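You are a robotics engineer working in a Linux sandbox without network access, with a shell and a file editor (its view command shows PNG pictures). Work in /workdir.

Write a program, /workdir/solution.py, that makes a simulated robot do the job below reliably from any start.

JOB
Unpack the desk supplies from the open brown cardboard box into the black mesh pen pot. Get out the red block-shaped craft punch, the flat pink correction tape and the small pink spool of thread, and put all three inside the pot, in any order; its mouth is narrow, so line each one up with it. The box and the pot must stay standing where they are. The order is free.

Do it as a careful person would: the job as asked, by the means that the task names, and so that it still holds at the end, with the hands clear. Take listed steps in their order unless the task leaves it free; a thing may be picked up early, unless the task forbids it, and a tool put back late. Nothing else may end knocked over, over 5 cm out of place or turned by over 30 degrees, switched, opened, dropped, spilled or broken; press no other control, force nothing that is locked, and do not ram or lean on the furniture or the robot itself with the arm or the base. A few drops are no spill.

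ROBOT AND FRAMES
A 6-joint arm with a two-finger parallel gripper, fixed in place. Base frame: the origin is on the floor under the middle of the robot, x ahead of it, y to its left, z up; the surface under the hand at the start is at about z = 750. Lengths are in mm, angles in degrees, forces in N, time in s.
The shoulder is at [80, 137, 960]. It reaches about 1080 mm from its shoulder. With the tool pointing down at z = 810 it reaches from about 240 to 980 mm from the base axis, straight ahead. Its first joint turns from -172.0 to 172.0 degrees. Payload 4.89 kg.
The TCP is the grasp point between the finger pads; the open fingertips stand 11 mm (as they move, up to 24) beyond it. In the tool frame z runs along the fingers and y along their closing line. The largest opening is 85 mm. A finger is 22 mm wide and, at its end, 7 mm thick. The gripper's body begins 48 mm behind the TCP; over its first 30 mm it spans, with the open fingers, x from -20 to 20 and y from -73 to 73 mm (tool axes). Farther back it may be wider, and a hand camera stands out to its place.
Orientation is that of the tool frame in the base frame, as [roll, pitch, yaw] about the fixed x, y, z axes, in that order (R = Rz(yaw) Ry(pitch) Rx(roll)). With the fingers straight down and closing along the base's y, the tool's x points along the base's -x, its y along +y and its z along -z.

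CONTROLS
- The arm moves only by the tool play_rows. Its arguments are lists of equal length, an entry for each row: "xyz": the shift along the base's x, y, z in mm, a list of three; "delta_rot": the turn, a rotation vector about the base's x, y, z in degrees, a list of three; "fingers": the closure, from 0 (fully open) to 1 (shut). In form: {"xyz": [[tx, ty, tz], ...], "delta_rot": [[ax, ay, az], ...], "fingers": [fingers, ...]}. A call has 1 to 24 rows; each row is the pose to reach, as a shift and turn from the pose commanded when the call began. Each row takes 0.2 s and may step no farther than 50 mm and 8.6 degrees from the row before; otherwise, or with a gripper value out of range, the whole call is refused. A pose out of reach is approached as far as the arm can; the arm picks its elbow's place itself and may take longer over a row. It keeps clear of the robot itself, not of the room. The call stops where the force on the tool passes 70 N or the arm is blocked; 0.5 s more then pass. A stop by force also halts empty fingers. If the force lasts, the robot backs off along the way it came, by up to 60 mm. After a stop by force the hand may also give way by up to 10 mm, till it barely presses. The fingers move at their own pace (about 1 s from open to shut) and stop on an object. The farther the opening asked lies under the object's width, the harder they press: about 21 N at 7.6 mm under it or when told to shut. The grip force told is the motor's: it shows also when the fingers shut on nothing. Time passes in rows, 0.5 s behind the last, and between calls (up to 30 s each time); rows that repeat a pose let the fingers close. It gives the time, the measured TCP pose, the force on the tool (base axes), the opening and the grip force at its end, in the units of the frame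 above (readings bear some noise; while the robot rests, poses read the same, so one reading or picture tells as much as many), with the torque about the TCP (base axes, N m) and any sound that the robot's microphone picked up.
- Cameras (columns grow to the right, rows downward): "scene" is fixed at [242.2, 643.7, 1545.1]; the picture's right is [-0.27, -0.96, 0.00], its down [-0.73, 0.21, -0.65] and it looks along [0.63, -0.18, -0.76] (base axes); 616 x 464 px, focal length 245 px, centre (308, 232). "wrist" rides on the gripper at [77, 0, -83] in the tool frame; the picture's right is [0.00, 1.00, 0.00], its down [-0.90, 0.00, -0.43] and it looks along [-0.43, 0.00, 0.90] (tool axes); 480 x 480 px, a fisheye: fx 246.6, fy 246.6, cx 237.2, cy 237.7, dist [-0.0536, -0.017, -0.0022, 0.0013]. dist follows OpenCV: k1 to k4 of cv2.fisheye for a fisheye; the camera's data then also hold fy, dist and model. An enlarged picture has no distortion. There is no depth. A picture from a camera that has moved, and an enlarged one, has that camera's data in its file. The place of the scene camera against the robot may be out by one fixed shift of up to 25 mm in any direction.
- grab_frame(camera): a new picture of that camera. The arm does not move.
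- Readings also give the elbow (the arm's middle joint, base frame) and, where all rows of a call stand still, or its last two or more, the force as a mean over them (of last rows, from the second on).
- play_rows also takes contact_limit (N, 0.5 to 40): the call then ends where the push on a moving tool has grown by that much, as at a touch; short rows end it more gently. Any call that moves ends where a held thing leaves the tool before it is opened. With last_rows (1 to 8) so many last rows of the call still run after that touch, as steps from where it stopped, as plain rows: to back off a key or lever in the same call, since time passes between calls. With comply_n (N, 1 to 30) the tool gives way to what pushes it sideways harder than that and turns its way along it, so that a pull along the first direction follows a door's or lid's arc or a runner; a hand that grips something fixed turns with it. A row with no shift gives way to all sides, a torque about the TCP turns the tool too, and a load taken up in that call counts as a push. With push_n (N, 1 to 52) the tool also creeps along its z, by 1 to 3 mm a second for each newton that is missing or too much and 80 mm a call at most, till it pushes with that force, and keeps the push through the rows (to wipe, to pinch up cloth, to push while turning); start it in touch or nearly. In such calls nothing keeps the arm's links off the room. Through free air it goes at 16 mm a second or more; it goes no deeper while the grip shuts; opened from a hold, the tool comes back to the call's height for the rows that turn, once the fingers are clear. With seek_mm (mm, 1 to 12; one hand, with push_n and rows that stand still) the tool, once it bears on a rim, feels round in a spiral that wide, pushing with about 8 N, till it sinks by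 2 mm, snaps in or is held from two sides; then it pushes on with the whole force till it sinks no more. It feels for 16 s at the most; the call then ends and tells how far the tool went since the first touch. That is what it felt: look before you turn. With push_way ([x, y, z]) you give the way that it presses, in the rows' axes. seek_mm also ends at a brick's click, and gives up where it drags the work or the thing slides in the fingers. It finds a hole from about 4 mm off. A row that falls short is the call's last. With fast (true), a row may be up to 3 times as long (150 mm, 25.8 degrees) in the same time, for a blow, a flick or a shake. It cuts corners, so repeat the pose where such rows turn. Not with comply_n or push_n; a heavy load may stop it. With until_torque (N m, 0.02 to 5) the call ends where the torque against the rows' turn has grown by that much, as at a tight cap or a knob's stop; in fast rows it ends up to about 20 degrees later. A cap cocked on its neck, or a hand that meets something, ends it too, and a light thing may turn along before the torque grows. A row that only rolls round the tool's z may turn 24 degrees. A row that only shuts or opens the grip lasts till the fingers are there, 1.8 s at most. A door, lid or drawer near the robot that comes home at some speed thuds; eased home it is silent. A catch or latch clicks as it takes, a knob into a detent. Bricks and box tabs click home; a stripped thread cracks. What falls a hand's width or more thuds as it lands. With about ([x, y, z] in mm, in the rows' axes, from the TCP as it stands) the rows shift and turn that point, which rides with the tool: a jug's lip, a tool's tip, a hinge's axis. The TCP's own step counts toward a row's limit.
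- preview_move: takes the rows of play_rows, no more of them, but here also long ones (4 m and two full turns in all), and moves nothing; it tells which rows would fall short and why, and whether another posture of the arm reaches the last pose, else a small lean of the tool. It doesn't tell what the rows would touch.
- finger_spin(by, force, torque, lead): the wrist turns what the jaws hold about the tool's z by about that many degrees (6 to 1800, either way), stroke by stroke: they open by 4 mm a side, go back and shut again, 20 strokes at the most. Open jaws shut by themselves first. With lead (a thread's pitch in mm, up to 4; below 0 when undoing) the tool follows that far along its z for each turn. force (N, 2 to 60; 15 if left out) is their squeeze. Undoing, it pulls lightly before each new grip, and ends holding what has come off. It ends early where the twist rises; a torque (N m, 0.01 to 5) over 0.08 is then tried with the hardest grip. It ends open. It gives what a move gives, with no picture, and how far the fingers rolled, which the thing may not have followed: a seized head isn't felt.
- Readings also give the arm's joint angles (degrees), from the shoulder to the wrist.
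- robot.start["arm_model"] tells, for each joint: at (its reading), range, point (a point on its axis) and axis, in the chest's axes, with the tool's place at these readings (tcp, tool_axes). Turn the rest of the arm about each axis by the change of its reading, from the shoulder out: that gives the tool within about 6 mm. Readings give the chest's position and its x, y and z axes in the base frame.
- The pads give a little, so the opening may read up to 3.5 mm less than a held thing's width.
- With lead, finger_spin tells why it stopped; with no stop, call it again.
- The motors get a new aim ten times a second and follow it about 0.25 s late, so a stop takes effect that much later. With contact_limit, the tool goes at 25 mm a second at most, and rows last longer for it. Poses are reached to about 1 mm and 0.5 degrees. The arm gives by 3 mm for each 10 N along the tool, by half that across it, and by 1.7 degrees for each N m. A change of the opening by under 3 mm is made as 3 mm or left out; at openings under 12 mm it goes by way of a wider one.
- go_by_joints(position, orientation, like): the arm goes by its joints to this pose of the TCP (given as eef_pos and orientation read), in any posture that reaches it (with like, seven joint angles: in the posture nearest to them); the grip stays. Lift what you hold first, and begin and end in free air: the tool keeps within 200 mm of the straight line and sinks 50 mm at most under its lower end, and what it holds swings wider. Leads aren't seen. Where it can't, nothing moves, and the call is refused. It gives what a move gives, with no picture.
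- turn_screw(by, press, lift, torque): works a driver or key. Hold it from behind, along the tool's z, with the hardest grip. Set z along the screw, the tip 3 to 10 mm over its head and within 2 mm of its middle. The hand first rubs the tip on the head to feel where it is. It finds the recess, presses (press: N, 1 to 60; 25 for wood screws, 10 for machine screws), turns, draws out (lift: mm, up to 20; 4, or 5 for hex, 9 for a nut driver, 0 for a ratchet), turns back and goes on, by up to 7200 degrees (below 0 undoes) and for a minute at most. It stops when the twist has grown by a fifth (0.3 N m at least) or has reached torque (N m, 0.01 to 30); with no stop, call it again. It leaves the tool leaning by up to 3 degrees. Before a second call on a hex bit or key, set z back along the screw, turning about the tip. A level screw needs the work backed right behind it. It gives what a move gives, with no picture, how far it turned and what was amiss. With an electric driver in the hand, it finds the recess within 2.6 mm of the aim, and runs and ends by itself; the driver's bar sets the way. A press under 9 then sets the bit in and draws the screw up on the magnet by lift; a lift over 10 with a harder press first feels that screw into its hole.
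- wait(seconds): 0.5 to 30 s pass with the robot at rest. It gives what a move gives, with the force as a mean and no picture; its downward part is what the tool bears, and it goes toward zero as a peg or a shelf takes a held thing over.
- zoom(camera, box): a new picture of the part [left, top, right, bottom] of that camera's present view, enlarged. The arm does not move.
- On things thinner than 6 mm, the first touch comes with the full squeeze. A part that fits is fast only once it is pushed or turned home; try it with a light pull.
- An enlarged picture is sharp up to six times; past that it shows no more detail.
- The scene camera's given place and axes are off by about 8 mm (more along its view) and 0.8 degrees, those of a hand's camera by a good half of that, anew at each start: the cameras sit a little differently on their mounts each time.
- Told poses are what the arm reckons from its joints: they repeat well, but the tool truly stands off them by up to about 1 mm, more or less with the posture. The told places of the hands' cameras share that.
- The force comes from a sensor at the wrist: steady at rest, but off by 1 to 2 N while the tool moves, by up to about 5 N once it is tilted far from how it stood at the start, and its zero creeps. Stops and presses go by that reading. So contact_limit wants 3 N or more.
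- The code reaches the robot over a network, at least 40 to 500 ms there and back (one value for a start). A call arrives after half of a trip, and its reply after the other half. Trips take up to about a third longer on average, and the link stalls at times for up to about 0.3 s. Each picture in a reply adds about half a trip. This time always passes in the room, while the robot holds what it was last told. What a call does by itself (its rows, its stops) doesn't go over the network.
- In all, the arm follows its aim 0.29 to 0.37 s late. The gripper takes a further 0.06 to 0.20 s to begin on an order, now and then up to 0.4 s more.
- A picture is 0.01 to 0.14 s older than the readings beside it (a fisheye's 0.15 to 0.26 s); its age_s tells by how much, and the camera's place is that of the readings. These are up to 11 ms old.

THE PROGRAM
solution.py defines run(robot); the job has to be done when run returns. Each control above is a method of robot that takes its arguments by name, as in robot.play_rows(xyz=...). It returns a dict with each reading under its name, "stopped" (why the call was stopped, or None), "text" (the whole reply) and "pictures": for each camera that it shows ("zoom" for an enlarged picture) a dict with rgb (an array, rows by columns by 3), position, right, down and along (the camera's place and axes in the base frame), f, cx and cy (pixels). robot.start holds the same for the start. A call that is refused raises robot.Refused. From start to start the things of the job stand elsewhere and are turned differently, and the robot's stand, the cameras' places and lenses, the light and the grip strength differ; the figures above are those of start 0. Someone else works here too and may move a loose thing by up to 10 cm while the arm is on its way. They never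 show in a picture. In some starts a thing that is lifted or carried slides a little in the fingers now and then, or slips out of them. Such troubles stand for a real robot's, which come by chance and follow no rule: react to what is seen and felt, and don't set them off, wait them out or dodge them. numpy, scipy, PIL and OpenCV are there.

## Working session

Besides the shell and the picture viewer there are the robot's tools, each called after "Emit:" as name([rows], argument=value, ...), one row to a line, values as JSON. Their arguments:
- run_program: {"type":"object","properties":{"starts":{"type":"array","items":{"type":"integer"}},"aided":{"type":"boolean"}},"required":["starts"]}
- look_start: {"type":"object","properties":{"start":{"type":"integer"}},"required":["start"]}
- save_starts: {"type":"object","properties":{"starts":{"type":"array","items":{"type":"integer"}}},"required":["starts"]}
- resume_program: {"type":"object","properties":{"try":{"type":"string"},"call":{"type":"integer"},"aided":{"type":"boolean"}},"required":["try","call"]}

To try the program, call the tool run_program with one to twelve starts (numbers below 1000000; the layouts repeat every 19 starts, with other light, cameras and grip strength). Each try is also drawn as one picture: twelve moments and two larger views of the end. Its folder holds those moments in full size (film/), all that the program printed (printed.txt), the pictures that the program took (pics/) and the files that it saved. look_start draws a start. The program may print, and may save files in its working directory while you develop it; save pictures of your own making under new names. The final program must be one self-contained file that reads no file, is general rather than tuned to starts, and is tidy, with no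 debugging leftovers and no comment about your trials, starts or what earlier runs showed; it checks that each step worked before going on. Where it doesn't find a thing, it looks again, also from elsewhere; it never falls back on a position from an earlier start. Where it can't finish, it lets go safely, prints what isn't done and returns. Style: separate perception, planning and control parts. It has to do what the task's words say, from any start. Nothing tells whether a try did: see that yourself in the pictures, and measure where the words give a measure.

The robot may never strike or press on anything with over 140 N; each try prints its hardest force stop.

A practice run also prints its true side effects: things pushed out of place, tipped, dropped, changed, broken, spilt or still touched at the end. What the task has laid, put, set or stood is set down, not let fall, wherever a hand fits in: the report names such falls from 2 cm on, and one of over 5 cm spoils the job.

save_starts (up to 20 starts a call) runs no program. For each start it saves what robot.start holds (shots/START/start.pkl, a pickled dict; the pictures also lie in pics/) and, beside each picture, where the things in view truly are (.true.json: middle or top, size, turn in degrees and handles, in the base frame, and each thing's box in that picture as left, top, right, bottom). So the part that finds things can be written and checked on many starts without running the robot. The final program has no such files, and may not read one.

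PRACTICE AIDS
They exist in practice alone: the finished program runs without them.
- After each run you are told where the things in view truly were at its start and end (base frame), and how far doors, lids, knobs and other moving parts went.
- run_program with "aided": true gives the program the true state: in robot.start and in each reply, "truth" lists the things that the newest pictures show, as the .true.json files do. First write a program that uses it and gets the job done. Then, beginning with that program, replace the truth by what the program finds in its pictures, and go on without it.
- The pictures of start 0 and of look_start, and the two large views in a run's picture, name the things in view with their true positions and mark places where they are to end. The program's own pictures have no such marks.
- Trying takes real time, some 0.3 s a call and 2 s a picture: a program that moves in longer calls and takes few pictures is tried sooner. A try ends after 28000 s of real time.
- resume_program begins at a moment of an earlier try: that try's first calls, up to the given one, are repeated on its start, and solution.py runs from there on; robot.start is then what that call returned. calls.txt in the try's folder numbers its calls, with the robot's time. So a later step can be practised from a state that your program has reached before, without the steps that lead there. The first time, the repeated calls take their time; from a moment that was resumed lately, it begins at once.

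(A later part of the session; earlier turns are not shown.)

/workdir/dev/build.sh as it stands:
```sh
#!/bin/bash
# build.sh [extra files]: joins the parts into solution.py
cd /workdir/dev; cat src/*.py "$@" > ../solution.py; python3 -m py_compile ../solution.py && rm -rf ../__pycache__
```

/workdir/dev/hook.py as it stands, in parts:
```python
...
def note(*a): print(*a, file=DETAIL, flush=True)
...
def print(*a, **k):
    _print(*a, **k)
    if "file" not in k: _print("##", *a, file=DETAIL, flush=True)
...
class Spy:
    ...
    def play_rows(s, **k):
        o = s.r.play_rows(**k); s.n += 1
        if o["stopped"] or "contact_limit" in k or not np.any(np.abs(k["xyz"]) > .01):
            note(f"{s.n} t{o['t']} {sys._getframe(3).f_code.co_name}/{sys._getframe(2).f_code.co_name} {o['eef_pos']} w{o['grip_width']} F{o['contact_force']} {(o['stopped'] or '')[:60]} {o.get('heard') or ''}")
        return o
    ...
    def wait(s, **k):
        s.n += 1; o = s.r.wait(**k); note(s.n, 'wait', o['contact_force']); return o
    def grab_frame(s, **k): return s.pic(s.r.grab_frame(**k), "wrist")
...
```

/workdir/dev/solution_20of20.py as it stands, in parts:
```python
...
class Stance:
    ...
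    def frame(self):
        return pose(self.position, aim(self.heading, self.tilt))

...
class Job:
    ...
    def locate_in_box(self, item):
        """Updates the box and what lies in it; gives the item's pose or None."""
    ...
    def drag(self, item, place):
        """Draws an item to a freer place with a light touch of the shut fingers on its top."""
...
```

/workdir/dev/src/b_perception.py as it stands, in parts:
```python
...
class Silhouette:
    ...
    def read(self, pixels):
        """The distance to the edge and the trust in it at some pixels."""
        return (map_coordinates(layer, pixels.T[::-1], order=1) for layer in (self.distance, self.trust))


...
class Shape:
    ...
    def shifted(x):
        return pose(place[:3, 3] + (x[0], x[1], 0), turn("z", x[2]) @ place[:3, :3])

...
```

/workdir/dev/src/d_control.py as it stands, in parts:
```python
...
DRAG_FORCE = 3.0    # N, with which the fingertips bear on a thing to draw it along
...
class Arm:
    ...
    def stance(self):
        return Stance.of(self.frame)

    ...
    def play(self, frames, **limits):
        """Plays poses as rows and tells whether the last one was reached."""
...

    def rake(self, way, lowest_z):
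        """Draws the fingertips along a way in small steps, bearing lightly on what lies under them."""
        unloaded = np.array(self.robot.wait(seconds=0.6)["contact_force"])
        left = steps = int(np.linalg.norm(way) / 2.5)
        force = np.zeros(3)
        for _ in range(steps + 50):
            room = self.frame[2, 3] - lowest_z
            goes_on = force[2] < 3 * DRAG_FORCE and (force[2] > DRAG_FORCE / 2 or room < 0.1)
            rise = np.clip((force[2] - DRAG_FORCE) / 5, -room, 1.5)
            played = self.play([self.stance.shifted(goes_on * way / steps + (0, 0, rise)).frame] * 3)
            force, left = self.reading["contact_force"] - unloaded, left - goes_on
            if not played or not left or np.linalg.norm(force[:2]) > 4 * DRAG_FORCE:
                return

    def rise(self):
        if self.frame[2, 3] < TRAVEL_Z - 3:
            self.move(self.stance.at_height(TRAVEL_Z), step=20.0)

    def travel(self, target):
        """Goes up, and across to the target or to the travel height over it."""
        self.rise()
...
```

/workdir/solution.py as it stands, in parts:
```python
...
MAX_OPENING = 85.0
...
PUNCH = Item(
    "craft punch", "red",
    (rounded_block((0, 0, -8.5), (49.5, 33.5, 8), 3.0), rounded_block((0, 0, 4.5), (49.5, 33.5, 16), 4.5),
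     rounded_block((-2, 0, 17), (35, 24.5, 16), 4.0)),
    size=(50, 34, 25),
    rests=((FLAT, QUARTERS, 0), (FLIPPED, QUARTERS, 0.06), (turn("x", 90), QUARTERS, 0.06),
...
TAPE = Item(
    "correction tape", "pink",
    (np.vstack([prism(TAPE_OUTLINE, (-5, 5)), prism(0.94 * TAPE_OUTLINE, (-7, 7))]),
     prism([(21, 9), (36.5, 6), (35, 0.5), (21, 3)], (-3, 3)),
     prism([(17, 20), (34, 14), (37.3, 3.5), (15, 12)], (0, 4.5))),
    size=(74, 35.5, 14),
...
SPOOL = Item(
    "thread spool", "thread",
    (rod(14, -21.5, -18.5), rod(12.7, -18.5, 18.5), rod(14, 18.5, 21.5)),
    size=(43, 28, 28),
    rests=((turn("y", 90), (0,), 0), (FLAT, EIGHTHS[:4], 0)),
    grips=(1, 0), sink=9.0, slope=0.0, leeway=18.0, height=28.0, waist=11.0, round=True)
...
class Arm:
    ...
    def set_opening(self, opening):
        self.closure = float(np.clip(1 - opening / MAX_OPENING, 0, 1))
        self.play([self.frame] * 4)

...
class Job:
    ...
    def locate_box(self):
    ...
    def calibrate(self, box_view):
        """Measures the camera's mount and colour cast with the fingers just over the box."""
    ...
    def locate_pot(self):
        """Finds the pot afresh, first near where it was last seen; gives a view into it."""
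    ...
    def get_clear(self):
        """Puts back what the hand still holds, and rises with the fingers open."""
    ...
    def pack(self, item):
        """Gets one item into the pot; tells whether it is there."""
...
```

```bash
cd /workdir; cat dev/hook.py; cat dev/det.sh; ls dev/sc_*; grep -v play_rows runs/024_start107/calls.txt | sed -n 28,45p; ls runs/024_start107 runs/024_start107/film
```

```text
# ---- development hooks ----
import pickle, time, sys
LOG = []
TRUTH = {}
def _short(v):
    if isinstance(v, np.ndarray):
        if v.shape == (4, 4):
            return f"<{v[:3,3].round(1).tolist()} h{heading_of(v[:,0]):.0f} xz{v[2,0]:.2f} zz{v[2,2]:.2f}>"
        return str(v.round(1).tolist())
    if isinstance(v, (tuple, list)): return "(" + ", ".join(_short(x) for x in v[:4]) + ")"
    if isinstance(v, float): return f"{v:.2f}"
    if isinstance(v, Stance): return f"S{v.position.round(1).tolist()} h{v.heading:.0f} t{v.tilt:.0f}"
    if isinstance(v, Grasp): return f"G[{_short(v.stance)} w{v.width:.0f} c{v.cost:.1f}]"
    if isinstance(v, Insertion): return f"I[{_short(v.stance)} e{v.entry_z:.0f} i{v.inside_z:.0f}]"
    if isinstance(v, Item): return v.name[-5:]
    if isinstance(v, (View, Silhouette)): return "."
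    return str(v)[:60]
DETAIL = open("detail.txt", "w")
def note(*a): print(*a, file=DETAIL, flush=True)
_print = print
def print(*a, **k):
    _print(*a, **k)
    if "file" not in k: _print("##", *a, file=DETAIL, flush=True)
def _wrap(name):
    f = globals()[name]
    def g(*a, **k):
        r = f(*a, **k)
        if sys._getframe(1).f_code.co_name not in ("free_places", "crampedness"):
            note("   ", name, *[_short(x) for x in a if isinstance(x, Item)], "->", _short(r))
        LOG.append(dict(kind=name, args=[x for x in a if isinstance(x, (np.ndarray, float))], item=[x.name for x in a if isinstance(x, Item)], result=r if name.startswith(("find", "colour")) else None)) if name.startswith(("find", "colour")) else None
        return r
    globals()[name] = g
for _n in ("find_box", "find_mount", "find_item", "find_held", "find_pot", "newly_in_pot", "plan_drag", "plan_grasp", "plan_insertion", "plan_shift"): _wrap(_n)
NAMES = ("craft punch", "correction tape", "thread spool", "pen pot", "sachets stock box")
class Spy:
    def __init__(s, robot): s.r = robot; s.start = robot.start; s.Refused = robot.Refused; s.n = 0; s.job = None
    def play_rows(s, **k):
        o = s.r.play_rows(**k); s.n += 1
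        if o["stopped"] or "contact_limit" in k or not np.any(np.abs(k["xyz"]) > .01):
            note(f"{s.n} t{o['t']} {sys._getframe(3).f_code.co_name}/{sys._getframe(2).f_code.co_name} {o['eef_pos']} w{o['grip_width']} F{o['contact_force']} {(o['stopped'] or '')[:60]} {o.get('heard') or ''}")
        return o
    def pic(s, o, key):
        s.n += 1; T = {t["name"]: t for t in o.get("truth") or []}
        fr = sys._getframe(3); tag = fr.f_code.co_name + "<" + fr.f_back.f_code.co_name
        a = s.job.arm
        LOG.append(dict(kind="pic", n=s.n, tag=tag, cam=o["pictures"][key], truth=T, width=a.width, mount=a.calibration.mount, gains=a.calibration.gains))
        note(f"{s.n} PIC {tag} f{o['pictures'][key]['f']:.0f}", " | ".join(f"{n[-5:]} {[int(v) for v in T[n]['centre']]} y{T[n]['yaw']:.0f} t{T[n]['tilt']}" for n in NAMES if n in T))
        return o
    def wait(s, **k):
        s.n += 1; o = s.r.wait(**k); note(s.n, 'wait', o['contact_force']); return o
    def grab_frame(s, **k): return s.pic(s.r.grab_frame(**k), "wrist")
    def zoom(s, **k): return s.pic(s.r.zoom(**k), "zoom")
def run(robot):
    spy = Spy(robot); spy.job = Job(spy); t0 = time.time()
    try:
        globals().get("scenario", Job.run)(spy.job)
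    finally:
        pickle.dump(LOG, open("log.pkl", "wb"))
        print("calls", spy.n, "t", spy.job.arm.reading["t"], "real", round(time.time() - t0))
#!/bin/bash
# det.sh run from to : detail lines, compact
awk -v a=$2 -v b=$3 '{ if ($1 ~ /^[0-9]+$/) n=$1; if (n>=a && n<=b) print }' /workdir/runs/$1/detail.txt | sed -E 's/ \| k box[^|]*//; s/stopped in row/row/; s/the force on the tool changed.*/TOUCH/; s/ zz-?[01]\.[0-9]+//' | grep -v "find_box" | cut -c1-${4:-200}
dev/sc_corner.py
dev/sc_corner2.py
dev/sc_drag.py
dev/sc_rest.py
dev/sc_roll.py
dev/sc_table.py
89 175.8 s zoom
95 188.8 s grab_frame
96 189.3 s zoom
103 213.3 s wait
165 301.9 s grab_frame
166 302.5 s zoom
173 326.0 s wait
236 416.0 s grab_frame
237 416.5 s zoom
243 431.7 s zoom
250 452.0 s zoom
254 462.1 s zoom
259 470.0 s zoom
runs/024_start107:
calls.txt
film
film.png
pics
printed.txt
solution.py

runs/024_start107/film:
00_0s.png
01_25s.png
02_54s.png
03_83s.png
04_107s.png
05_134s.png
06_164s.png
07_207s.png
08_257s.png
09_320s.png
10_395s.png
11_472s.png
```

```bash
cd /workdir/dev; cp ../solution.py solution_white.py; cat > sc_spool.py <<'E'


def scenario(job):
    job.arm.set_opening(MAX_OPENING)
    job.calibrate(job.locate_box())
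    job.pot_before = job.locate_pot(), job.scene.pot
    job.scene.packed += [PUNCH, TAPE]
    print("packed", job.pack(SPOOL))
    job.get_clear()
E
./build.sh hook.py sc_spool.py; cat sc_corner2.py
```

```text
def true_of(job, item):
    t = LOG_last(item.name); b = LOG_last("sachets stock box")
    return f"{moved(np.linalg.inv(job.scene.box), t['centre']).round().astype(int).tolist()} y{t['yaw']:.0f} t{t['tilt']} box{b['centre'][:2]}" if t else None
def LOG_last(name):
    for e in LOG[::-1]:
        if e["kind"] == "pic" and name in e["truth"]: return e["truth"][name]
def recover(job, item):
    arm, scene = job.arm, job.scene
    scene.failures = []
    for k in range(10):
        job.attempt = None
        try:
            place = job.locate_in_box(item)
            place = job.locate_on_table(item) if place is None else place
            if place is None: print("LOST"); return None
            print("  ", k, true_of(job, item), end=" ")
            if plan_grasp(scene, item, place) is None:
                job.shift(item, place); print("shifted" if job.attempt is None else f"dragged h{job.attempt.heading:.0f} t{job.attempt.tilt:.0f}"); continue
            g, place = job.take(item, place, lambda place, near: plan_grasp(scene, item, place, near))
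            print(f"taken h{g.stance.heading:.0f} t{g.stance.tilt:.0f} w{arm.width}")
            return np.linalg.inv(arm.frame) @ place
        except Setback as e:
            print("setback", e)
            if job.attempt: scene.failures.append(job.attempt)
            job.get_clear()
    print("STUCK")
def drop(job, item, in_tool, sx, sy, inset):
    arm, scene = job.arm, job.scene
    best = None
    for heading, tilt, z in product(range(0, 360, 15), (0, 15, 30, 45), range(775, 900, 8)):
        s = Stance.placing(in_tool[:3, 3], moved(scene.box, (sx * (92.5 - inset), sy * (152.5 - inset), z)), heading, tilt)
        if (best is None or z < best[0]) and scene.box_gap(moved(s.frame @ in_tool, item.points)) > 1.5 and scene.hand_gap(s, arm.width + 16, item) > 3: best = z, s
    print("drop", sx, sy, best[0], best[1].heading, best[1].tilt)
    try:
        arm.travel(best[1]); arm.feel(best[1])
    except Setback as e: print("setback", e)
    arm.set_opening(min(85, arm.width + 16)); arm.rise()
def scenario(job):
    arm, scene = job.arm, job.scene
    rng = np.random.default_rng(int(arm.lens["rgb"].sum()))
    arm.set_opening(85); job.calibrate(job.locate_box()); job.pot_before = job.locate_pot(), scene.pot
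    for item in ITEMS:
        print(item.name)
        for n in range(DROPS):
            in_tool = recover(job, item)
            if in_tool is None: break
            drop(job, item, in_tool, rng.choice([-1, 1]), rng.choice([-1, 1]), {PUNCH: 33, TAPE: 42, SPOOL: 26}[item])
        print("  pack from", end=" "); job.locate_in_box(item); print(true_of(job, item))
        if job.pack(item): scene.packed.append(item)
    job.get_clear(); print([i.name for i in scene.packed])
```

Emit:
resume_program(try="024_start107", call=165, aided=true)

```text
start 107: the program ran to its end; ended at 515 s after 119 calls; force stops 0; side effects: none; picture: runs/026_start107/film.png
truly, at the start (base frame, mm): correction tape middle [690.0, 160.0, 760.0], turned -90.0 degrees; pen pot middle [602.0, -70.0, 799.0], turned 82.0 degrees; craft punch middle [690.0, 250.0, 765.0], turned -90.0 degrees; thread spool middle [690.0, 335.0, 774.0], turned -90.0 degrees; sachets stock box middle [690.0, 250.0, 808.0], turned 0.0 degrees; punch button middle [688.0, 250.0, 785.0], slid to -0.0 (shut 0.0, open 6.0)
truly, at the end (base frame, mm): correction tape middle [597.0, -68.0, 798.0], turned -124.0 degrees; pen pot middle [601.0, -71.0, 799.0], turned 82.0 degrees; craft punch middle [595.0, -69.0, 766.0], turned 3.0 degrees; thread spool middle [604.0, -70.0, 820.0], turned 0.0 degrees; sachets stock box middle [686.0, 260.0, 808.0], turned 0.0 degrees; review notepad middle [929.0, -2.0, 752.0], turned -89.0 degrees; bead bracelet middle [910.0, 126.0, 755.0], turned -90.0 degrees; chilli sticker sheet middle [939.0, -120.0, 750.0], its own corners [[848.0, -60.0, 750.0], [851.0, -183.0, 751.0], [1029.0, -180.0, 750.0], [1027.0, -57.0, 750.0]], 100% lying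 open; flower ruler middle [951.0, 74.0, 751.0], turned -89.0 degrees; reading sticker middle [918.0, 194.0, 750.0], turned -90.0 degrees; eye patch sachet middle [920.0, -235.0, 754.0], turned -85.0 degrees; tube cap middle [971.0, -175.0, 764.0], turned 87.0 degrees; bouquet sticker middle [976.0, 134.0, 750.0], turned -90.0 degrees
truly, parts that move: punch button slides from 0 (shut) to 6 (open) mm: -0 at the start, -0 to -0 on the way, -0 at the end
packed True
calls 119 t 515.3 real 370
```

```bash
cd /workdir/dev; ./build.sh; ./det.sh 026_start107 14 104 170
```

```text
14 PIC calibrate<scenario f355 punch [594, -69, 766] y3 t0 |  tape [597, -69, 798] y-124 t0 | spool [750, 170, 767] y105 t90 | n pot [601, -71, 799] y82 t0
    find_mount -> <[-0.8, -1.2, -6.2] h0 xz-0.00>
17 PIC survey<locate_pot f247 punch [594, -69, 766] y3 t0 |  tape [597, -69, 798] y-124 t0 | spool [750, 170, 767] y105 t90 | n pot [601, -71, 799] y82 t0
    find_pot -> ([602.1, -71.2], 0.83)
19 PIC over_pot<locate_pot f513 punch [594, -69, 766] y3 t0 |  tape [597, -69, 798] y-124 t0 | spool [750, 170, 767] y105 t90 | n pot [601, -71, 799] y82 t0
    find_pot -> ([600.6, -70.2], 0.84)
21 PIC survey<locate_in_box f247 punch [594, -69, 766] y3 t0 |  tape [597, -69, 798] y-124 t0 | spool [750, 170, 767] y105 t90 | n pot [601, -71, 799] y82 t0
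    find_item spool -> (<[751.1, 168.3, 767.0] h-165 xz0.00>, 0.62)
22 PIC sight<locate_in_box f1221 punch [594, -69, 766] y3 t0 |  tape [597, -69, 798] y-124 t0 | spool [750, 170, 767] y105 t90 | n pot [601, -71, 799] y82 t0
    find_item spool -> (<[750.2, 170.2, 767.0] h-165 xz0.00>, 0.80)
    plan_grasp spool -> None
    plan_drag spool -> (S[750.2, 170.2, 799.7] h312 t45, [-42.1, 73.8, 0.0])
23 t348.3 drag/set_opening [725.5, 243.4, 979.2] w0.0 F[-0.1, 0.3, -0.2]  
25 t354.1 travel/move [749.8, 170.2, 936.5] w0.0 F[0.2, 0.0, 0.2]  
26 t358.8 approach/feel [750.2, 170.3, 839.7] w0.0 F[0.4, -0.7, 0.6]  
27 t360.0 approach/feel [750.2, 170.3, 839.8] w0.0 F[0.2, -0.6, 0.7]  
28 t363.6 drag/feel [749.9, 170.1, 809.4] w0.0 F[0.2, -0.3, 0.6]  
29 wait [0.3, -0.2, 0.7]
94 t458.6 travel/move [725.0, 250.1, 979.0] w0.0 F[-0.5, 0.8, -0.2]  
95 PIC survey<locate_in_box f247 punch [594, -69, 766] y3 t0 |  tape [597, -69, 798] y-124 t0 | spool [740, 194, 767] y104 t90 | n pot [601, -71, 799] y82 t0
    find_item spool -> (<[740.1, 194.2, 767.0] h-165 xz0.00>, 0.65)
96 PIC sight<locate_in_box f1235 punch [594, -69, 766] y3 t0 |  tape [597, -69, 798] y-124 t0 | spool [740, 194, 767] y104 t90 | n pot [601, -71, 799] y82 t0
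    find_item spool -> (<[740.1, 194.1, 767.0] h-166 xz0.00>, 0.81)
    plan_grasp spool -> G[S[733.2, 192.4, 781.3] h14 t25 w28 c2.1]
    plan_grasp spool -> G[S[733.2, 192.4, 781.3] h14 t25 w28 c2.1]
97 t461.7 take/set_opening [725.0, 250.1, 979.0] w41.7 F[-0.4, 0.9, -0.4]  
100 t473.1 approach/feel [733.4, 192.2, 836.5] w41.7 F[0.8, 0.0, 1.0]  
101 t474.5 approach/feel [733.2, 192.2, 831.3] w41.7 F[0.5, -0.1, 1.1]  
102 PIC sight<take f650 punch [594, -69, 766] y3 t0 |  tape [597, -69, 798] y-124 t0 | spool [740, 194, 767] y104 t90 | n pot [601, -71, 799] y82 t0
    find_item spool -> (<[739.4, 194.1, 767.0] h-166 xz0.00>, 0.83)
    plan_grasp spool -> G[S[734.4, 192.8, 781.1] h14 t18 w28 c1.5]
103 t476.4 take/feel [734.2, 193.9, 825.0] w41.7 F[0.4, 0.1, 0.9]  
104 t481.0 take/feel [734.2, 193.3, 781.2] w41.7 F[0.7, 0.3, 1.2]  
```

```bash
cd /workdir/dev; python3 - <<'E'
s=open('hook.py').read()
s=s.replace('''if o["stopped"] or "contact_limit" in k or''','''if o["stopped"] or "contact_limit" in k or sys._getframe(2).f_code.co_name == "rake" or''')
open('hook.py','w').write(s)
E
./build.sh hook.py sc_spool.py; sed -n '/^def aim/,/^class Scene/p' src/c_planning.py
```

```text
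def aim(heading, tilt):
    return turn("z", heading) @ turn("x", 180) @ turn("y", tilt)


@dataclass(frozen=True, eq=False)
class Stance:
    """A pose of the tool. Its camera is on the side heading; a tilt swings the fingers toward that side."""
    position: np.ndarray
    heading: float
    tilt: float = 0.0

    @classmethod
    def of(cls, frame):
        heading = heading_of(frame[:, 1]) + 90
        tilt = np.degrees(np.arctan2(frame[:3, 2] @ direction(heading), -frame[2, 2]))
        return cls(frame[:3, 3].copy(), heading, float(tilt)).unwound()

    @classmethod
    def placing(cls, in_tool, point, heading, tilt):
        """The stance that brings a point of the tool frame to a point of the room."""
        return cls(np.asarray(point, float) - aim(heading, tilt) @ in_tool, heading, tilt).unwound()

    @property
    def frame(self):
        return pose(self.position, aim(self.heading, self.tilt))

    def shifted(self, shift):
        return replace(self, position=self.position + shift)

    def at_height(self, z):
        return self.shifted((0, 0, z - self.position[2]))

    def toward(self, other, share):
        return Stance(*(a + (b - a) * share for a, b in
                        ((self.position, other.position), (self.heading, other.heading), (self.tilt, other.tilt))))

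    def wrist(self):
        """The centre of the arm's wrist and the angle of its first joint."""
        centre = self.position - 242.0 * aim(self.heading, self.tilt)[:, 2]
        reach = centre[:2] - (60.0, 0.0)
        return centre, heading_of(reach) - np.degrees(np.arcsin(min(1.0, 130.0 / np.linalg.norm(reach))))

    def unwound(self):
        """The same pose with its heading counted so that turning to it never passes the last joint's stop."""
        stop = self.wrist()[1]
        return replace(self, heading=stop + (self.heading - stop) % 360)

    def reachable(self):
        centre, stop = self.wrist()
        return 10 < self.heading - stop < 350 and 300 < np.hypot(centre[0] - 60, centre[1]) < 880

    def link_centres(self):
        """Points within the arm's links next to the wrist, which are about 50 mm in radius."""
        centre, first_joint = self.wrist()
        level = direction(first_joint + 90)
        back = np.cross(level, aim(self.heading, self.tilt)[:, 2])
        back /= np.linalg.norm(back)
        return np.array([centre + a * back - b * level for a, b in ((50, 0), (100, 0), (100, 60), (100, 130))])


def alike(one, other):
    return (np.linalg.norm(one.position - other.position) < 8
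            and abs(one.heading - other.heading) + abs(one.tilt - other.tilt) < 9)


def wire_points(parts, spacing=7.0):
    """Points along the edges of convex parts."""
    points = []
    for part in parts:
        hull = ConvexHull(part)
        for face, others in enumerate(hull.neighbors):
            for k, other in enumerate(others):
                if other > face and hull.equations[face, :3] @ hull.equations[other, :3] < 0.999:
                    a, b = part[np.delete(hull.simplices[face], k)]
                    points.append(np.linspace(a, b, int(np.linalg.norm(b - a) / spacing) + 2))
    return np.unique(np.vstack(points).round(1), axis=0)


@lru_cache(maxsize=None)
def hand_points(opening):
    """The hand's surface in the tool frame, at an opening in whole millimetres."""
    return wire_points(pad_parts(opening) + finger_parts(opening) + WRIST_PARTS)


def rectangle_gap(xy, half):
    """The signed distance of points from a rectangle round the origin."""
    beyond = np.abs(xy) - half
    return np.linalg.norm(np.maximum(beyond, 0), axis=1) + np.minimum(beyond.max(axis=1), 0)


def column_gap(beside, above):
    """The least distance of points from an upright column, by how far they lie beside and above it."""
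    return np.min(np.where((beside > 0) & (above > 0), np.hypot(beside, above), np.maximum(beside, above)))


@dataclass
class Scene:
```

Emit:
resume_program(try="024_start107", call=165, aided=true)

```text
start 107: the program ran to its end; ended at 512 s after 116 calls; force stops 0; side effects: none; picture: runs/027_start107/film.png
truly, at the start (base frame, mm): correction tape middle [690.0, 160.0, 760.0], turned -90.0 degrees; pen pot middle [602.0, -70.0, 799.0], turned 82.0 degrees; craft punch middle [690.0, 250.0, 765.0], turned -90.0 degrees; thread spool middle [690.0, 335.0, 774.0], turned -90.0 degrees; sachets stock box middle [690.0, 250.0, 808.0], turned 0.0 degrees; punch button middle [688.0, 250.0, 785.0], slid to -0.0 (shut 0.0, open 6.0)
truly, at the end (base frame, mm): correction tape middle [597.0, -69.0, 798.0], turned -124.0 degrees; pen pot middle [601.0, -71.0, 799.0], turned 82.0 degrees; craft punch middle [594.0, -69.0, 766.0], turned 3.0 degrees; thread spool middle [602.0, -73.0, 819.0], turned -179.0 degrees; sachets stock box middle [687.0, 255.0, 808.0], turned 0.0 degrees; review notepad middle [929.0, -2.0, 752.0], turned -89.0 degrees; bead bracelet middle [910.0, 126.0, 755.0], turned -90.0 degrees; chilli sticker sheet middle [939.0, -120.0, 750.0], its own corners [[848.0, -60.0, 750.0], [851.0, -183.0, 751.0], [1029.0, -180.0, 750.0], [1027.0, -57.0, 750.0]], 100% lying open; flower ruler middle [951.0, 74.0, 751.0], turned -89.0 degrees; reading sticker middle [918.0, 194.0, 750.0], turned -90.0 degrees; eye patch sachet middle [920.0, -235.0, 754.0], turned -85.0 degrees; tube cap middle [971.0, -175.0, 764.0], turned 87.0 degrees; bouquet sticker middle [976.0, 134.0, 750.0], turned -90.0 degrees
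truly, parts that move: punch button slides from 0 (shut) to 6 (open) mm: -0 at the start, -0 to -0 on the way, -0 at the end
packed True
calls 116 t 511.9 real 306
```

```bash
cd /workdir/dev; ./build.sh; ./det.sh 027_start107 22 94 110 | sed 's/drag\/rake//; s/w0.0//'
```

```text
22 PIC sight<locate_in_box f1232 punch [594, -69, 766] y3 t0 |  tape [597, -69, 798] y-124 t0 | spool [750, 17
    find_item spool -> (<[750.4, 169.8, 767.0] h-165 xz0.00>, 0.81)
    plan_grasp spool -> None
    plan_drag spool -> (S[750.4, 169.9, 799.7] h312 t45, [-42.5, 73.6, 0.0])
23 t349.0 drag/set_opening [725.3, 244.5, 978.7]  F[-0.3, 0.4, 0.0]  
25 t354.7 travel/move [750.1, 169.7, 936.1]  F[0.5, -0.2, 0.3]  
26 t359.5 approach/feel [750.5, 169.7, 839.5]  F[0.1, -0.7, 0.7]  
27 t360.7 approach/feel [750.5, 169.7, 839.5]  F[0.0, -0.5, 0.8]  
28 t364.3 drag/feel [750.5, 169.6, 808.5]  F[0.4, -0.5, 0.8]  
29 wait [0.3, -0.6, 1.0]
30 t366.8  [750.6, 169.6, 808.6]  F[0.4, -0.5, 1.0]  
31 t368.2  [750.6, 169.8, 807.3]  F[0.1, -0.7, 0.8]  
32 t369.6  [750.5, 169.8, 806.6]  F[0.4, -0.6, 0.7]  
33 t370.9  [750.7, 169.8, 806.0]  F[0.5, -0.5, 0.9]  
34 t372.3  [750.5, 169.7, 805.4]  F[0.8, -0.7, 0.8]  
35 t373.7  [750.5, 169.7, 805.4]  F[0.8, -0.7, 0.7]  
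36 t375.0  [750.5, 169.8, 804.4]  F[0.6, -0.7, 0.4]  
37 t376.4  [750.5, 169.7, 803.3]  F[0.3, -0.6, 0.9]  
38 t377.8  [750.5, 169.7, 803.3]  F[0.4, -0.6, 0.7]  
39 t379.2  [750.4, 169.7, 802.5]  F[0.4, -0.5, 0.6]  
40 t380.6  [750.5, 169.7, 801.9]  F[0.4, -0.4, 0.7]  
41 t382.0  [750.6, 169.7, 801.6]  F[0.5, -0.5, 0.8]  
42 t383.3  [750.8, 169.7, 801.4]  F[0.4, -0.4, 0.8]  
43 t384.7  [751.0, 169.8, 800.6]  F[0.5, -0.4, 0.8]  
44 t386.1  [751.0, 169.8, 800.6]  F[0.5, -0.3, 1.0]  
45 t387.5  [751.2, 169.9, 800.3]  F[0.6, -0.3, 1.1]  
46 t388.9  [751.2, 169.9, 800.3]  F[0.4, -0.1, 0.9]  
47 t390.2  [750.9, 169.8, 799.2]  F[0.5, -0.2, 0.8]  
48 t391.6  [750.8, 169.9, 799.1]  F[0.5, -0.2, 0.8]  
49 t393.0  [751.6, 170.0, 798.8]  F[0.4, -0.1, 0.9]  
50 t394.3  [750.7, 169.6, 798.3]  F[0.7, -0.2, 0.6]  
51 t395.7  [750.0, 171.2, 798.0]  F[0.9, -1.1, 0.6]  
52 t397.1  [748.5, 173.2, 798.4]  F[1.0, -1.7, 3.3]  
53 t398.4  [747.8, 175.5, 799.0]  F[1.9, -1.4, 4.6]  
54 t399.8  [746.3, 177.9, 799.1]  F[1.8, -1.2, 4.7]  
55 t401.2  [744.9, 181.2, 799.6]  F[3.0, -0.3, 5.9]  
56 t402.6  [743.7, 183.1, 799.9]  F[3.8, -0.9, 5.5]  
57 t403.9  [742.9, 185.4, 800.5]  F[4.3, -0.2, 6.5]  
58 t405.3  [741.1, 187.3, 800.4]  F[3.6, 0.1, 6.3]  
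59 t406.7  [740.1, 189.7, 800.5]  F[3.8, -0.5, 6.2]  
60 t408.1  [738.7, 192.2, 800.8]  F[3.8, 0.4, 6.9]  
61 t409.4  [736.7, 194.2, 800.7]  F[2.7, 0.6, 5.0]  
62 t410.9  [735.6, 196.3, 800.8]  F[3.3, -0.4, 5.5]  
63 t412.3  [734.0, 199.2, 800.9]  F[2.6, 0.3, 4.0]  
64 t413.7  [732.8, 201.0, 800.7]  F[2.9, 0.9, 5.1]  
65 t415.0  [731.7, 203.1, 800.7]  F[2.3, 0.0, 3.7]  
66 t416.4  [730.0, 205.8, 800.2]  F[2.1, -0.1, 3.2]  
67 t417.8  [728.5, 207.3, 799.9]  F[1.9, 0.0, 2.8]  
68 t419.1  [727.2, 209.5, 799.5]  F[1.3, 0.4, 3.2]  
69 t420.5  [725.8, 211.6, 798.6]  F[0.3, -0.1, 1.2]  
70 t421.9  [725.8, 212.0, 798.5]  F[0.4, 0.7, 2.9]  
71 t423.2  [724.7, 214.0, 797.5]  F[0.5, -0.4, 0.5]  
72 t424.6  [724.7, 214.0, 797.6]  F[0.6, -0.3, 0.6]  
73 t426.0  [724.7, 214.0, 796.9]  F[0.4, -0.4, 1.0]  
74 t427.5  [724.6, 214.3, 796.5]  F[0.6, 0.1, 2.7]  
75 t428.9  [723.2, 216.2, 795.3]  F[0.4, -0.7, 0.7]  
76 t430.3  [722.1, 218.1, 795.3]  F[0.7, -0.6, 0.5]  
77 t431.6  [720.9, 220.0, 795.3]  F[0.6, -0.4, 0.5]  
78 t433.0  [719.1, 222.7, 795.4]  F[1.0, -0.4, 0.5]  
79 t434.4  [717.7, 224.7, 795.3]  F[0.8, -0.7, 0.2]  
80 t435.7  [716.7, 226.6, 795.2]  F[1.0, -0.4, 0.4]  
81 t437.1  [715.2, 229.6, 795.2]  F[0.4, -0.5, 0.6]  
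82 t438.5  [713.9, 231.4, 795.5]  F[0.7, -0.4, 0.0]  
83 t439.9  [712.8, 233.2, 795.2]  F[0.8, -0.8, 0.3]  
84 t441.2  [712.2, 236.0, 795.4]  F[0.6, -0.7, 0.7]  
85 t442.6  [710.7, 238.0, 795.1]  F[0.9, -0.7, 0.7]  
86 t443.9  [709.1, 240.0, 795.3]  F[0.3, -0.1, 0.4]  
87 t445.3  [707.7, 242.0, 795.4]  F[0.5, -0.1, 0.3]  
88 t446.7  [706.1, 245.0, 795.5]  F[0.9, -0.3, 0.8]  
91 t455.2 travel/move [722.2, 249.6, 979.0]  F[-0.6, 0.7, -0.2]  
92 PIC survey<locate_in_box f247 punch [594, -69, 766] y3 t0 |  tape [597, -69, 798] y-124 t0 | spool [737, 19
    find_item spool -> (<[737.2, 199.8, 767.0] h-165 xz0.00>, 0.66)
93 PIC sight<locate_in_box f1243 punch [594, -69, 766] y3 t0 |  tape [597, -69, 798] y-124 t0 | spool [737, 19
    find_item spool -> (<[737.3, 199.6, 767.0] h-165 xz0.00>, 0.81)
    plan_grasp spool -> G[S[730.4, 197.8, 781.3] h15 t25 w28 c1.6]
    plan_grasp spool -> G[S[730.4, 197.8, 781.3] h15 t25 w28 c1.6]
94 t458.2 take/set_opening [722.2, 249.4, 979.2] w41.7 F[-0.4, 0.6, -0.6]  
```

```bash
cd /workdir/dev; python3 - <<'E'
p='src/d_control.py'
s=open(p).read()
i=s.index('    def rake('); j=s.index('    def rise(')
s=s[:i]+'''    def rake(self, way, lowest_z):
        """Draws the fingertips along a way in small steps, bearing lightly on what lies under them.

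        It halts and eases off where the pull grows, which would draw the box along.
        """
        unloaded = np.array(self.robot.wait(seconds=0.6)["contact_force"])
        left = steps = int(np.linalg.norm(way) / 2.5)
        load = 0.0
        for _ in range(steps + 80):
            room = self.frame[2, 3] - lowest_z
            goes_on = load < 1.5 * DRAG_FORCE and (load > DRAG_FORCE / 2 or room < 0.1)
            rise = np.clip((load - DRAG_FORCE) / 5, -room, 1.5)
            played = self.play([self.stance.shifted(goes_on * way / steps + (0, 0, rise)).frame] * 3)
            force, left = self.reading["contact_force"] - unloaded, left - goes_on
            pull = np.linalg.norm(force[:2])
            if not played or not left or pull > 4 * DRAG_FORCE:
                return
            load = max(force[2], 1.5 * pull)

'''+s[j:]
open(p,'w').write(s)
E
./build.sh hook.py sc_spool.py; grep -n DROPS *.py | head
```

```text
cfg.py:1:DROPS = 2
sc_corner2.py:44:        for n in range(DROPS):
```

Emit:
resume_program(try="024_start107", call=165, aided=true)

```text
start 107: the program ran to its end; ended at 536 s after 134 calls; force stops 0; side effects: none; picture: runs/028_start107/film.png
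truly, at the start (base frame, mm): correction tape middle [690.0, 160.0, 760.0], turned -90.0 degrees; pen pot middle [602.0, -70.0, 799.0], turned 82.0 degrees; craft punch middle [690.0, 250.0, 765.0], turned -90.0 degrees; thread spool middle [690.0, 335.0, 774.0], turned -90.0 degrees; sachets stock box middle [690.0, 250.0, 808.0], turned 0.0 degrees; punch button middle [688.0, 250.0, 785.0], slid to -0.0 (shut 0.0, open 6.0)
truly, at the end (base frame, mm): correction tape middle [597.0, -68.0, 798.0], turned -124.0 degrees; pen pot middle [601.0, -71.0, 799.0], turned 82.0 degrees; craft punch middle [594.0, -69.0, 766.0], turned 3.0 degrees; thread spool middle [601.0, -69.0, 820.0], turned 0.0 degrees; sachets stock box middle [685.0, 262.0, 808.0], turned -1.0 degrees; review notepad middle [929.0, -2.0, 752.0], turned -89.0 degrees; bead bracelet middle [910.0, 126.0, 755.0], turned -90.0 degrees; chilli sticker sheet middle [939.0, -120.0, 750.0], its own corners [[848.0, -60.0, 750.0], [851.0, -183.0, 751.0], [1029.0, -180.0, 750.0], [1027.0, -57.0, 750.0]], 100% lying open; flower ruler middle [951.0, 74.0, 751.0], turned -89.0 degrees; reading sticker middle [918.0, 194.0, 750.0], turned -90.0 degrees; eye patch sachet middle [920.0, -235.0, 754.0], turned -85.0 degrees; tube cap middle [971.0, -175.0, 764.0], turned 87.0 degrees; bouquet sticker middle [976.0, 134.0, 750.0], turned -90.0 degrees
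truly, parts that move: punch button slides from 0 (shut) to 6 (open) mm: -0 at the start, -0 to -0 on the way, -0 at the end
packed True
calls 134 t 535.5 real 237
```

```bash
cd /workdir/dev; ./build.sh; ./det.sh 028_start107 22 112 210 | sed 's/drag\/rake//; s/w0.0//; s/punch.*| spool/spool/; s/| n pot.*//' | awk '!($1~/^[0-9]+$/ && $1>30 && $1<46)'
```

```text
22 PIC sight<locate_in_box f1239 spool [750, 170, 767] y105 t90 
    find_item spool -> (<[750.7, 169.7, 767.0] h-165 xz0.00>, 0.81)
    plan_grasp spool -> None
    plan_drag spool -> (S[750.6, 169.7, 799.7] h312 t45, [-42.4, 73.7, 0.0])
23 t349.3 drag/set_opening [724.9, 243.7, 978.9]  F[-0.2, 0.0, -0.2]  
25 t355.1 travel/move [751.4, 170.3, 936.4]  F[0.3, -0.7, 0.3]  
26 t359.8 approach/feel [751.5, 170.3, 840.3]  F[0.0, -0.3, 0.8]  
27 t361.0 approach/feel [751.6, 170.3, 840.4]  F[-0.1, -0.1, 0.7]  
28 t364.6 drag/feel [751.6, 170.3, 809.4]  F[0.2, -0.6, 0.8]  
29 wait [0.0, -0.4, 0.6]
30 t367.1  [751.5, 170.2, 808.4]  F[0.3, -0.4, 0.5]  
46 t389.5  [751.9, 170.1, 801.6]  F[0.0, -0.8, 0.7]  
47 t390.8  [752.0, 170.2, 801.5]  F[0.0, -0.7, 0.7]  
48 t392.2  [752.0, 170.2, 801.4]  F[0.1, -0.4, 0.9]  
49 t393.6  [752.2, 170.1, 800.6]  F[0.0, -0.4, 0.7]  
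50 t394.9  [751.8, 170.1, 800.2]  F[0.0, -0.6, 0.7]  
51 t396.3  [752.3, 170.4, 800.1]  F[-0.1, -0.6, 0.6]  
52 t397.7  [752.3, 170.4, 800.1]  F[-0.1, -0.5, 0.7]  
53 t399.1  [751.5, 170.2, 800.2]  F[0.6, -0.5, 1.4]  
54 t400.4  [751.5, 170.2, 800.1]  F[0.6, -0.5, 1.2]  
55 t401.8  [751.8, 170.2, 799.9]  F[0.4, -0.5, 1.6]  
56 t403.2  [750.8, 171.4, 799.2]  F[0.8, -0.4, 1.3]  
57 t404.6  [749.7, 173.4, 799.3]  F[1.2, -1.1, 1.8]  
58 t405.9  [748.9, 175.6, 798.6]  F[0.3, -0.8, 0.4]  
59 t407.3  [746.9, 178.7, 798.8]  F[0.8, -1.1, 1.1]  
60 t408.7  [746.0, 180.3, 799.1]  F[1.4, -1.0, 2.7]  
61 t410.1  [744.9, 183.0, 799.1]  F[1.2, -1.4, 2.8]  
62 t411.4  [743.9, 184.5, 799.5]  F[2.0, -0.9, 3.8]  
63 t412.8  [742.6, 187.1, 799.7]  F[1.1, -0.9, 5.0]  
64 t414.1  [741.3, 189.2, 799.9]  F[2.9, -1.2, 4.5]  
65 t415.5  [741.3, 189.3, 800.0]  F[2.9, -1.2, 4.5]  
66 t416.9  [741.2, 189.4, 800.0]  F[3.0, -1.0, 4.6]  
67 t418.3  [741.2, 189.4, 800.0]  F[2.8, -1.1, 4.7]  
68 t419.7  [740.4, 191.6, 800.1]  F[3.0, -0.7, 4.0]  
69 t421.0  [740.3, 191.7, 800.1]  F[2.7, -0.5, 4.0]  
70 t422.4  [738.7, 194.1, 800.5]  F[3.0, -0.4, 5.1]  
71 t423.8  [738.5, 195.0, 800.5]  F[3.3, 0.3, 5.0]  
72 t425.1  [738.5, 195.0, 800.5]  F[3.2, -0.3, 5.1]  
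73 t426.5  [738.0, 194.5, 800.6]  F[2.0, -0.3, 3.5]  
74 t427.9  [736.9, 196.6, 800.6]  F[2.3, -0.7, 4.7]  
75 t429.2  [735.7, 199.1, 800.6]  F[2.4, 0.0, 4.3]  
76 t430.6  [734.8, 201.3, 800.4]  F[1.9, 0.2, 3.8]  
77 t432.0  [733.7, 203.6, 800.6]  F[1.1, -0.9, 4.5]  
78 t433.4  [732.7, 205.7, 800.7]  F[2.3, 0.2, 4.0]  
79 t434.7  [730.9, 207.7, 800.5]  F[2.7, -0.1, 4.3]  
80 t436.1  [729.9, 210.0, 800.6]  F[0.8, -0.4, 1.5]  
81 t437.5  [729.9, 210.2, 800.5]  F[0.6, -0.5, 3.1]  
82 t438.8  [728.6, 211.9, 800.3]  F[1.8, 0.1, 2.8]  
83 t440.2  [727.4, 214.4, 799.6]  F[1.4, -0.1, 2.3]  
84 t441.6  [726.1, 216.1, 799.6]  F[0.7, -0.5, 0.1]  
85 t442.9  [726.2, 216.1, 798.7]  F[0.4, -0.4, 0.1]  
86 t444.3  [726.2, 216.0, 798.8]  F[0.5, -0.4, 0.1]  
87 t445.7  [726.1, 216.3, 798.3]  F[0.7, 0.1, 2.0]  
88 t447.0  [726.1, 216.3, 798.3]  F[0.6, 0.2, 2.2]  
89 t448.4  [725.0, 218.3, 797.3]  F[0.8, -0.5, 0.5]  
90 t449.8  [725.0, 218.2, 797.4]  F[0.9, -0.6, 0.6]  
91 t451.1  [725.0, 218.2, 797.4]  F[0.8, -0.5, 0.5]  
92 t452.5  [725.1, 218.4, 796.2]  F[0.4, -0.4, 0.1]  
93 t453.9  [725.1, 218.4, 796.3]  F[0.6, -0.4, 0.2]  
94 t455.2  [723.2, 221.2, 796.5]  F[1.1, -0.7, 0.6]  
95 t456.6  [722.0, 222.9, 796.1]  F[0.4, -0.5, 0.5]  
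96 t458.0  [721.4, 225.4, 796.4]  F[0.5, -0.4, 0.7]  
97 t459.4  [720.0, 227.3, 796.4]  F[0.7, -0.3, 0.6]  
98 t460.7  [718.9, 229.2, 796.5]  F[0.6, -0.6, 0.2]  
99 t462.1  [718.2, 232.1, 796.2]  F[0.8, -0.4, 0.4]  
100 t463.5  [716.2, 234.3, 796.1]  F[0.3, -0.4, 0.6]  
101 t464.8  [715.0, 236.3, 796.0]  F[0.4, -0.4, 0.3]  
102 t466.2  [713.8, 238.3, 796.2]  F[0.7, -0.6, 0.2]  
103 t467.6  [713.0, 240.9, 796.0]  F[0.5, -0.7, 0.5]  
104 t469.0  [711.9, 242.7, 796.3]  F[0.4, -0.5, 0.6]  
105 t470.3  [710.4, 244.9, 796.4]  F[0.2, -0.1, 0.5]  
108 t478.9 travel/move [725.8, 249.7, 979.2]  F[-0.5, 0.6, -0.7]  
109 PIC survey<locate_in_box f247 spool [736, 203, 767] y105 t90 
    find_item spool -> (<[737.8, 201.6, 767.0] h-165 xz0.00>, 0.64)
110 PIC sight<locate_in_box f1241 spool [736, 203, 767] y105 t90 
    find_item spool -> (<[737.1, 202.6, 767.0] h-165 xz0.00>, 0.81)
    plan_grasp spool -> G[S[730.2, 200.8, 781.3] h15 t25 w28 c1.6]
    plan_grasp spool -> G[S[730.2, 200.8, 781.3] h15 t25 w28 c1.6]
111 t481.8 take/set_opening [725.8, 249.7, 979.2] w41.7 F[-0.6, 0.6, -0.8]  
```

```bash
cd /workdir/dev; cat > sc_watch.py <<'E'


_play = Spy.play_rows
def _watch(s, **k):
    o = s.r.play_rows(**k); s.n += 1
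    fn = sys._getframe(2).f_code.co_name
    if fn != "rake" or (o["eef_pos"][1] > 172 and s.n % 2 == 0):
        if s.job.scene.packed and s.job.arm.closure == 1.0 and o["grip_width"] < 3:
            p = s.r.grab_frame(camera="wrist"); T = {t["name"]: t for t in p.get("truth") or []}
            note(s.n, "W", fn, o["eef_pos"], o["contact_force"], o["torque"], *[(np.round(T[n]["centre"], 1).tolist()[:2], T[n]["yaw"]) for n in ("thread spool", "sachets stock box") if n in T])
    return o
Spy.play_rows = _watch
def scenario(job):
    job.arm.set_opening(MAX_OPENING)
    job.calibrate(job.locate_box())
    job.pot_before = job.locate_pot(), job.scene.pot
    job.scene.packed += [PUNCH, TAPE]
    job.drag(SPOOL, job.locate_in_box(SPOOL))
    job.locate_in_box(SPOOL)
E
./build.sh hook.py sc_watch.py
```

```text
(no output)
```

Emit:
resume_program(try="024_start107", call=165, aided=true)

```text
start 107: the program ran to its end; ended at 487 s after 148 calls; force stops 0; side effects: none; picture: runs/029_start107/film.png
truly, at the start (base frame, mm): correction tape middle [690.0, 160.0, 760.0], turned -90.0 degrees; pen pot middle [602.0, -70.0, 799.0], turned 82.0 degrees; craft punch middle [690.0, 250.0, 765.0], turned -90.0 degrees; thread spool middle [690.0, 335.0, 774.0], turned -90.0 degrees; sachets stock box middle [690.0, 250.0, 808.0], turned 0.0 degrees; punch button middle [688.0, 250.0, 785.0], slid to -0.0 (shut 0.0, open 6.0)
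truly, at the end (base frame, mm): correction tape middle [597.0, -69.0, 798.0], turned -124.0 degrees; pen pot middle [601.0, -71.0, 799.0], turned 82.0 degrees; craft punch middle [594.0, -69.0, 766.0], turned 3.0 degrees; thread spool middle [738.0, 197.0, 767.0], turned 105.0 degrees; sachets stock box middle [685.0, 260.0, 808.0], turned -1.0 degrees; blossom note pack middle [917.0, 269.0, 751.0], turned -90.0 degrees; reading sticker middle [918.0, 194.0, 750.0], turned -90.0 degrees; torn sticker middle [895.0, 372.0, 750.0], turned -78.0 degrees; bead bracelet middle [910.0, 126.0, 755.0], turned -90.0 degrees; coffee sticker middle [977.0, 270.0, 751.0], turned -90.0 degrees; library card sticker middle [977.0, 189.0, 750.0], turned -90.0 degrees; box lid middle [935.0, 495.0, 847.0], turned -90.0 degrees; flower ruler middle [951.0, 74.0, 751.0], turned -89.0 degrees; gift box middle [935.0, 495.0, 798.0], turned -90.0 degrees; love sticker middle [1028.0, 268.0, 750.0], turned -90.0 degrees; potion sticker middle [1028.0, 216.0, 750.0], turned -90.0 degrees
truly, parts that move: punch button slides from 0 (shut) to 6 (open) mm: -0 at the start, -0 to -0 on the way, -0 at the end
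calls 114 t 486.0 real 221
```

```bash
cd /workdir/dev; ./build.sh; grep -E " W |wait|plan_drag" ../runs/029_start107/detail.txt | cut -c1-170
```

```text
    plan_drag spool -> (S[750.4, 169.8, 799.7] h312 t45, [-42.3, 73.7, 0.0])
23 W set_opening [725.0, 245.2, 979.1] [-0.4, 0.1, 0.0] [-0.01, -0.08, -0.03] ([750.0, 170.0], 105.0) ([690.0, 250.0], 0.0)
24 W move [750.9, 169.8, 936.3] [0.4, -0.4, 0.3] [0.04, 0.07, 0.03] ([750.0, 170.0], 105.0) ([690.0, 250.0], 0.0)
25 W move [750.8, 169.8, 936.1] [0.5, -0.2, 0.2] [0.0, 0.06, 0.02] ([750.0, 170.0], 105.0) ([690.0, 250.0], 0.0)
26 W feel [750.9, 169.7, 839.5] [0.1, -0.1, 0.7] [0.06, 0.05, 0.04] ([750.0, 170.0], 105.0) ([690.0, 250.0], 0.0)
27 W feel [751.0, 169.7, 839.6] [0.2, -0.2, 0.6] [0.06, 0.05, 0.03] ([750.0, 170.0], 105.0) ([690.0, 250.0], 0.0)
28 W feel [751.1, 169.9, 808.7] [0.1, -0.7, 0.6] [0.11, 0.03, 0.09] ([750.0, 170.0], 105.0) ([690.0, 250.0], 0.0)
29 wait [0.0, -0.7, 0.7]
60 W rake [749.1, 172.8, 799.2] [1.2, -1.1, 2.2] [0.06, 0.03, 0.05] ([748.0, 173.0], 105.0) ([688.0, 252.0], 0.0)
62 W rake [746.6, 177.7, 798.4] [1.3, -1.1, 2.1] [0.04, -0.03, 0.04] ([746.0, 177.0], 105.0) ([687.0, 256.0], 0.0)
64 W rake [744.0, 182.3, 799.2] [2.0, -1.1, 3.6] [0.06, 0.02, 0.01] ([744.0, 181.0], 105.0) ([686.0, 259.0], 0.0)
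66 W rake [742.2, 186.3, 799.7] [1.6, -1.0, 5.3] [0.09, -0.04, 0.05] ([742.0, 184.0], 105.0) ([685.0, 260.0], -1.0)
68 W rake [742.1, 186.4, 799.7] [1.4, -1.0, 5.6] [0.09, -0.04, 0.07] ([742.0, 184.0], 105.0) ([685.0, 260.0], -1.0)
70 W rake [740.9, 188.3, 799.8] [2.6, -1.0, 4.1] [0.11, -0.02, 0.05] ([741.0, 185.0], 105.0) ([685.0, 260.0], -1.0)
72 W rake [739.8, 191.8, 800.5] [3.7, -0.3, 6.0] [0.1, -0.04, 0.05] ([741.0, 188.0], 105.0) ([685.0, 260.0], -1.0)
74 W rake [738.8, 191.4, 800.6] [0.4, -0.9, 5.4] [0.04, 0.03, 0.02] ([741.0, 188.0], 105.0) ([685.0, 260.0], -1.0)
76 W rake [737.8, 193.9, 800.7] [2.5, -0.3, 3.9] [0.05, -0.02, 0.04] ([740.0, 189.0], 105.0) ([685.0, 260.0], -1.0)
78 W rake [735.2, 198.6, 800.6] [2.3, 0.3, 3.4] [0.05, -0.05, 0.03] ([739.0, 192.0], 105.0) ([685.0, 260.0], -1.0)
80 W rake [732.8, 202.6, 801.0] [1.5, -0.7, 1.7] [0.11, 0.07, 0.03] ([739.0, 195.0], 105.0) ([685.0, 260.0], -1.0)
82 W rake [730.9, 207.2, 800.6] [2.1, -0.6, 3.0] [0.08, 0.0, 0.05] ([738.0, 198.0], 105.0) ([685.0, 260.0], -1.0)
84 W rake [729.0, 209.2, 799.7] [0.6, -0.5, 0.4] [0.08, 0.07, 0.03] ([738.0, 197.0], 105.0) ([685.0, 260.0], -1.0)
86 W rake [728.8, 209.4, 799.3] [0.5, 0.0, 3.0] [0.08, 0.08, 0.04] ([738.0, 197.0], 105.0) ([685.0, 260.0], -1.0)
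88 W rake [727.8, 211.4, 798.5] [0.6, -0.1, 0.7] [0.07, 0.1, 0.0] ([738.0, 197.0], 105.0) ([685.0, 260.0], -1.0)
90 W rake [727.8, 211.4, 798.5] [0.7, 0.1, 0.6] [0.03, 0.1, -0.02] ([738.0, 197.0], 105.0) ([685.0, 260.0], -1.0)
92 W rake [726.8, 213.7, 797.6] [0.5, -0.3, 0.4] [0.07, 0.07, 0.02] ([738.0, 197.0], 105.0) ([685.0, 260.0], -1.0)
94 W rake [726.9, 213.7, 796.7] [0.8, -0.4, 0.5] [0.08, 0.1, 0.0] ([738.0, 197.0], 105.0) ([685.0, 260.0], -1.0)
96 W rake [725.4, 215.7, 796.6] [1.2, -0.7, 0.2] [0.08, 0.11, -0.01] ([738.0, 197.0], 105.0) ([685.0, 260.0], -1.0)
98 W rake [723.5, 220.4, 796.7] [0.5, -0.9, 0.5] [0.13, 0.06, 0.05] ([738.0, 197.0], 105.0) ([685.0, 260.0], -1.0)
100 W rake [720.3, 224.7, 796.4] [0.2, -0.4, 0.6] [0.09, 0.04, 0.04] ([738.0, 197.0], 105.0) ([685.0, 260.0], -1.0)
102 W rake [718.2, 229.0, 796.7] [0.3, -0.6, 0.7] [0.12, 0.06, 0.05] ([738.0, 197.0], 105.0) ([685.0, 260.0], -1.0)
104 W rake [716.3, 232.9, 796.3] [0.7, -0.6, 0.4] [0.08, 0.08, 0.01] ([738.0, 197.0], 105.0) ([685.0, 260.0], -1.0)
106 W rake [713.4, 238.0, 796.4] [0.5, -0.2, 0.3] [0.06, 0.04, 0.01] ([738.0, 197.0], 105.0) ([685.0, 260.0], -1.0)
108 W rake [711.5, 242.2, 796.4] [0.4, -1.1, 0.3] [0.14, 0.03, 0.07] ([738.0, 197.0], 105.0) ([685.0, 260.0], -1.0)
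110 W move [709.5, 244.1, 936.9] [0.5, -0.1, 0.3] [0.03, 0.06, -0.01] ([738.0, 197.0], 105.0) ([685.0, 260.0], -1.0)
111 W move [725.9, 249.6, 979.3] [-0.3, 0.6, -0.4] [-0.09, -0.04, -0.01] ([738.0, 197.0], 105.0) ([685.0, 260.0], -1.0)
112 W move [726.0, 249.6, 979.3] [-0.2, 0.7, -0.3] [-0.08, -0.04, -0.01] ([738.0, 197.0], 105.0) ([685.0, 260.0], -1.0)
```

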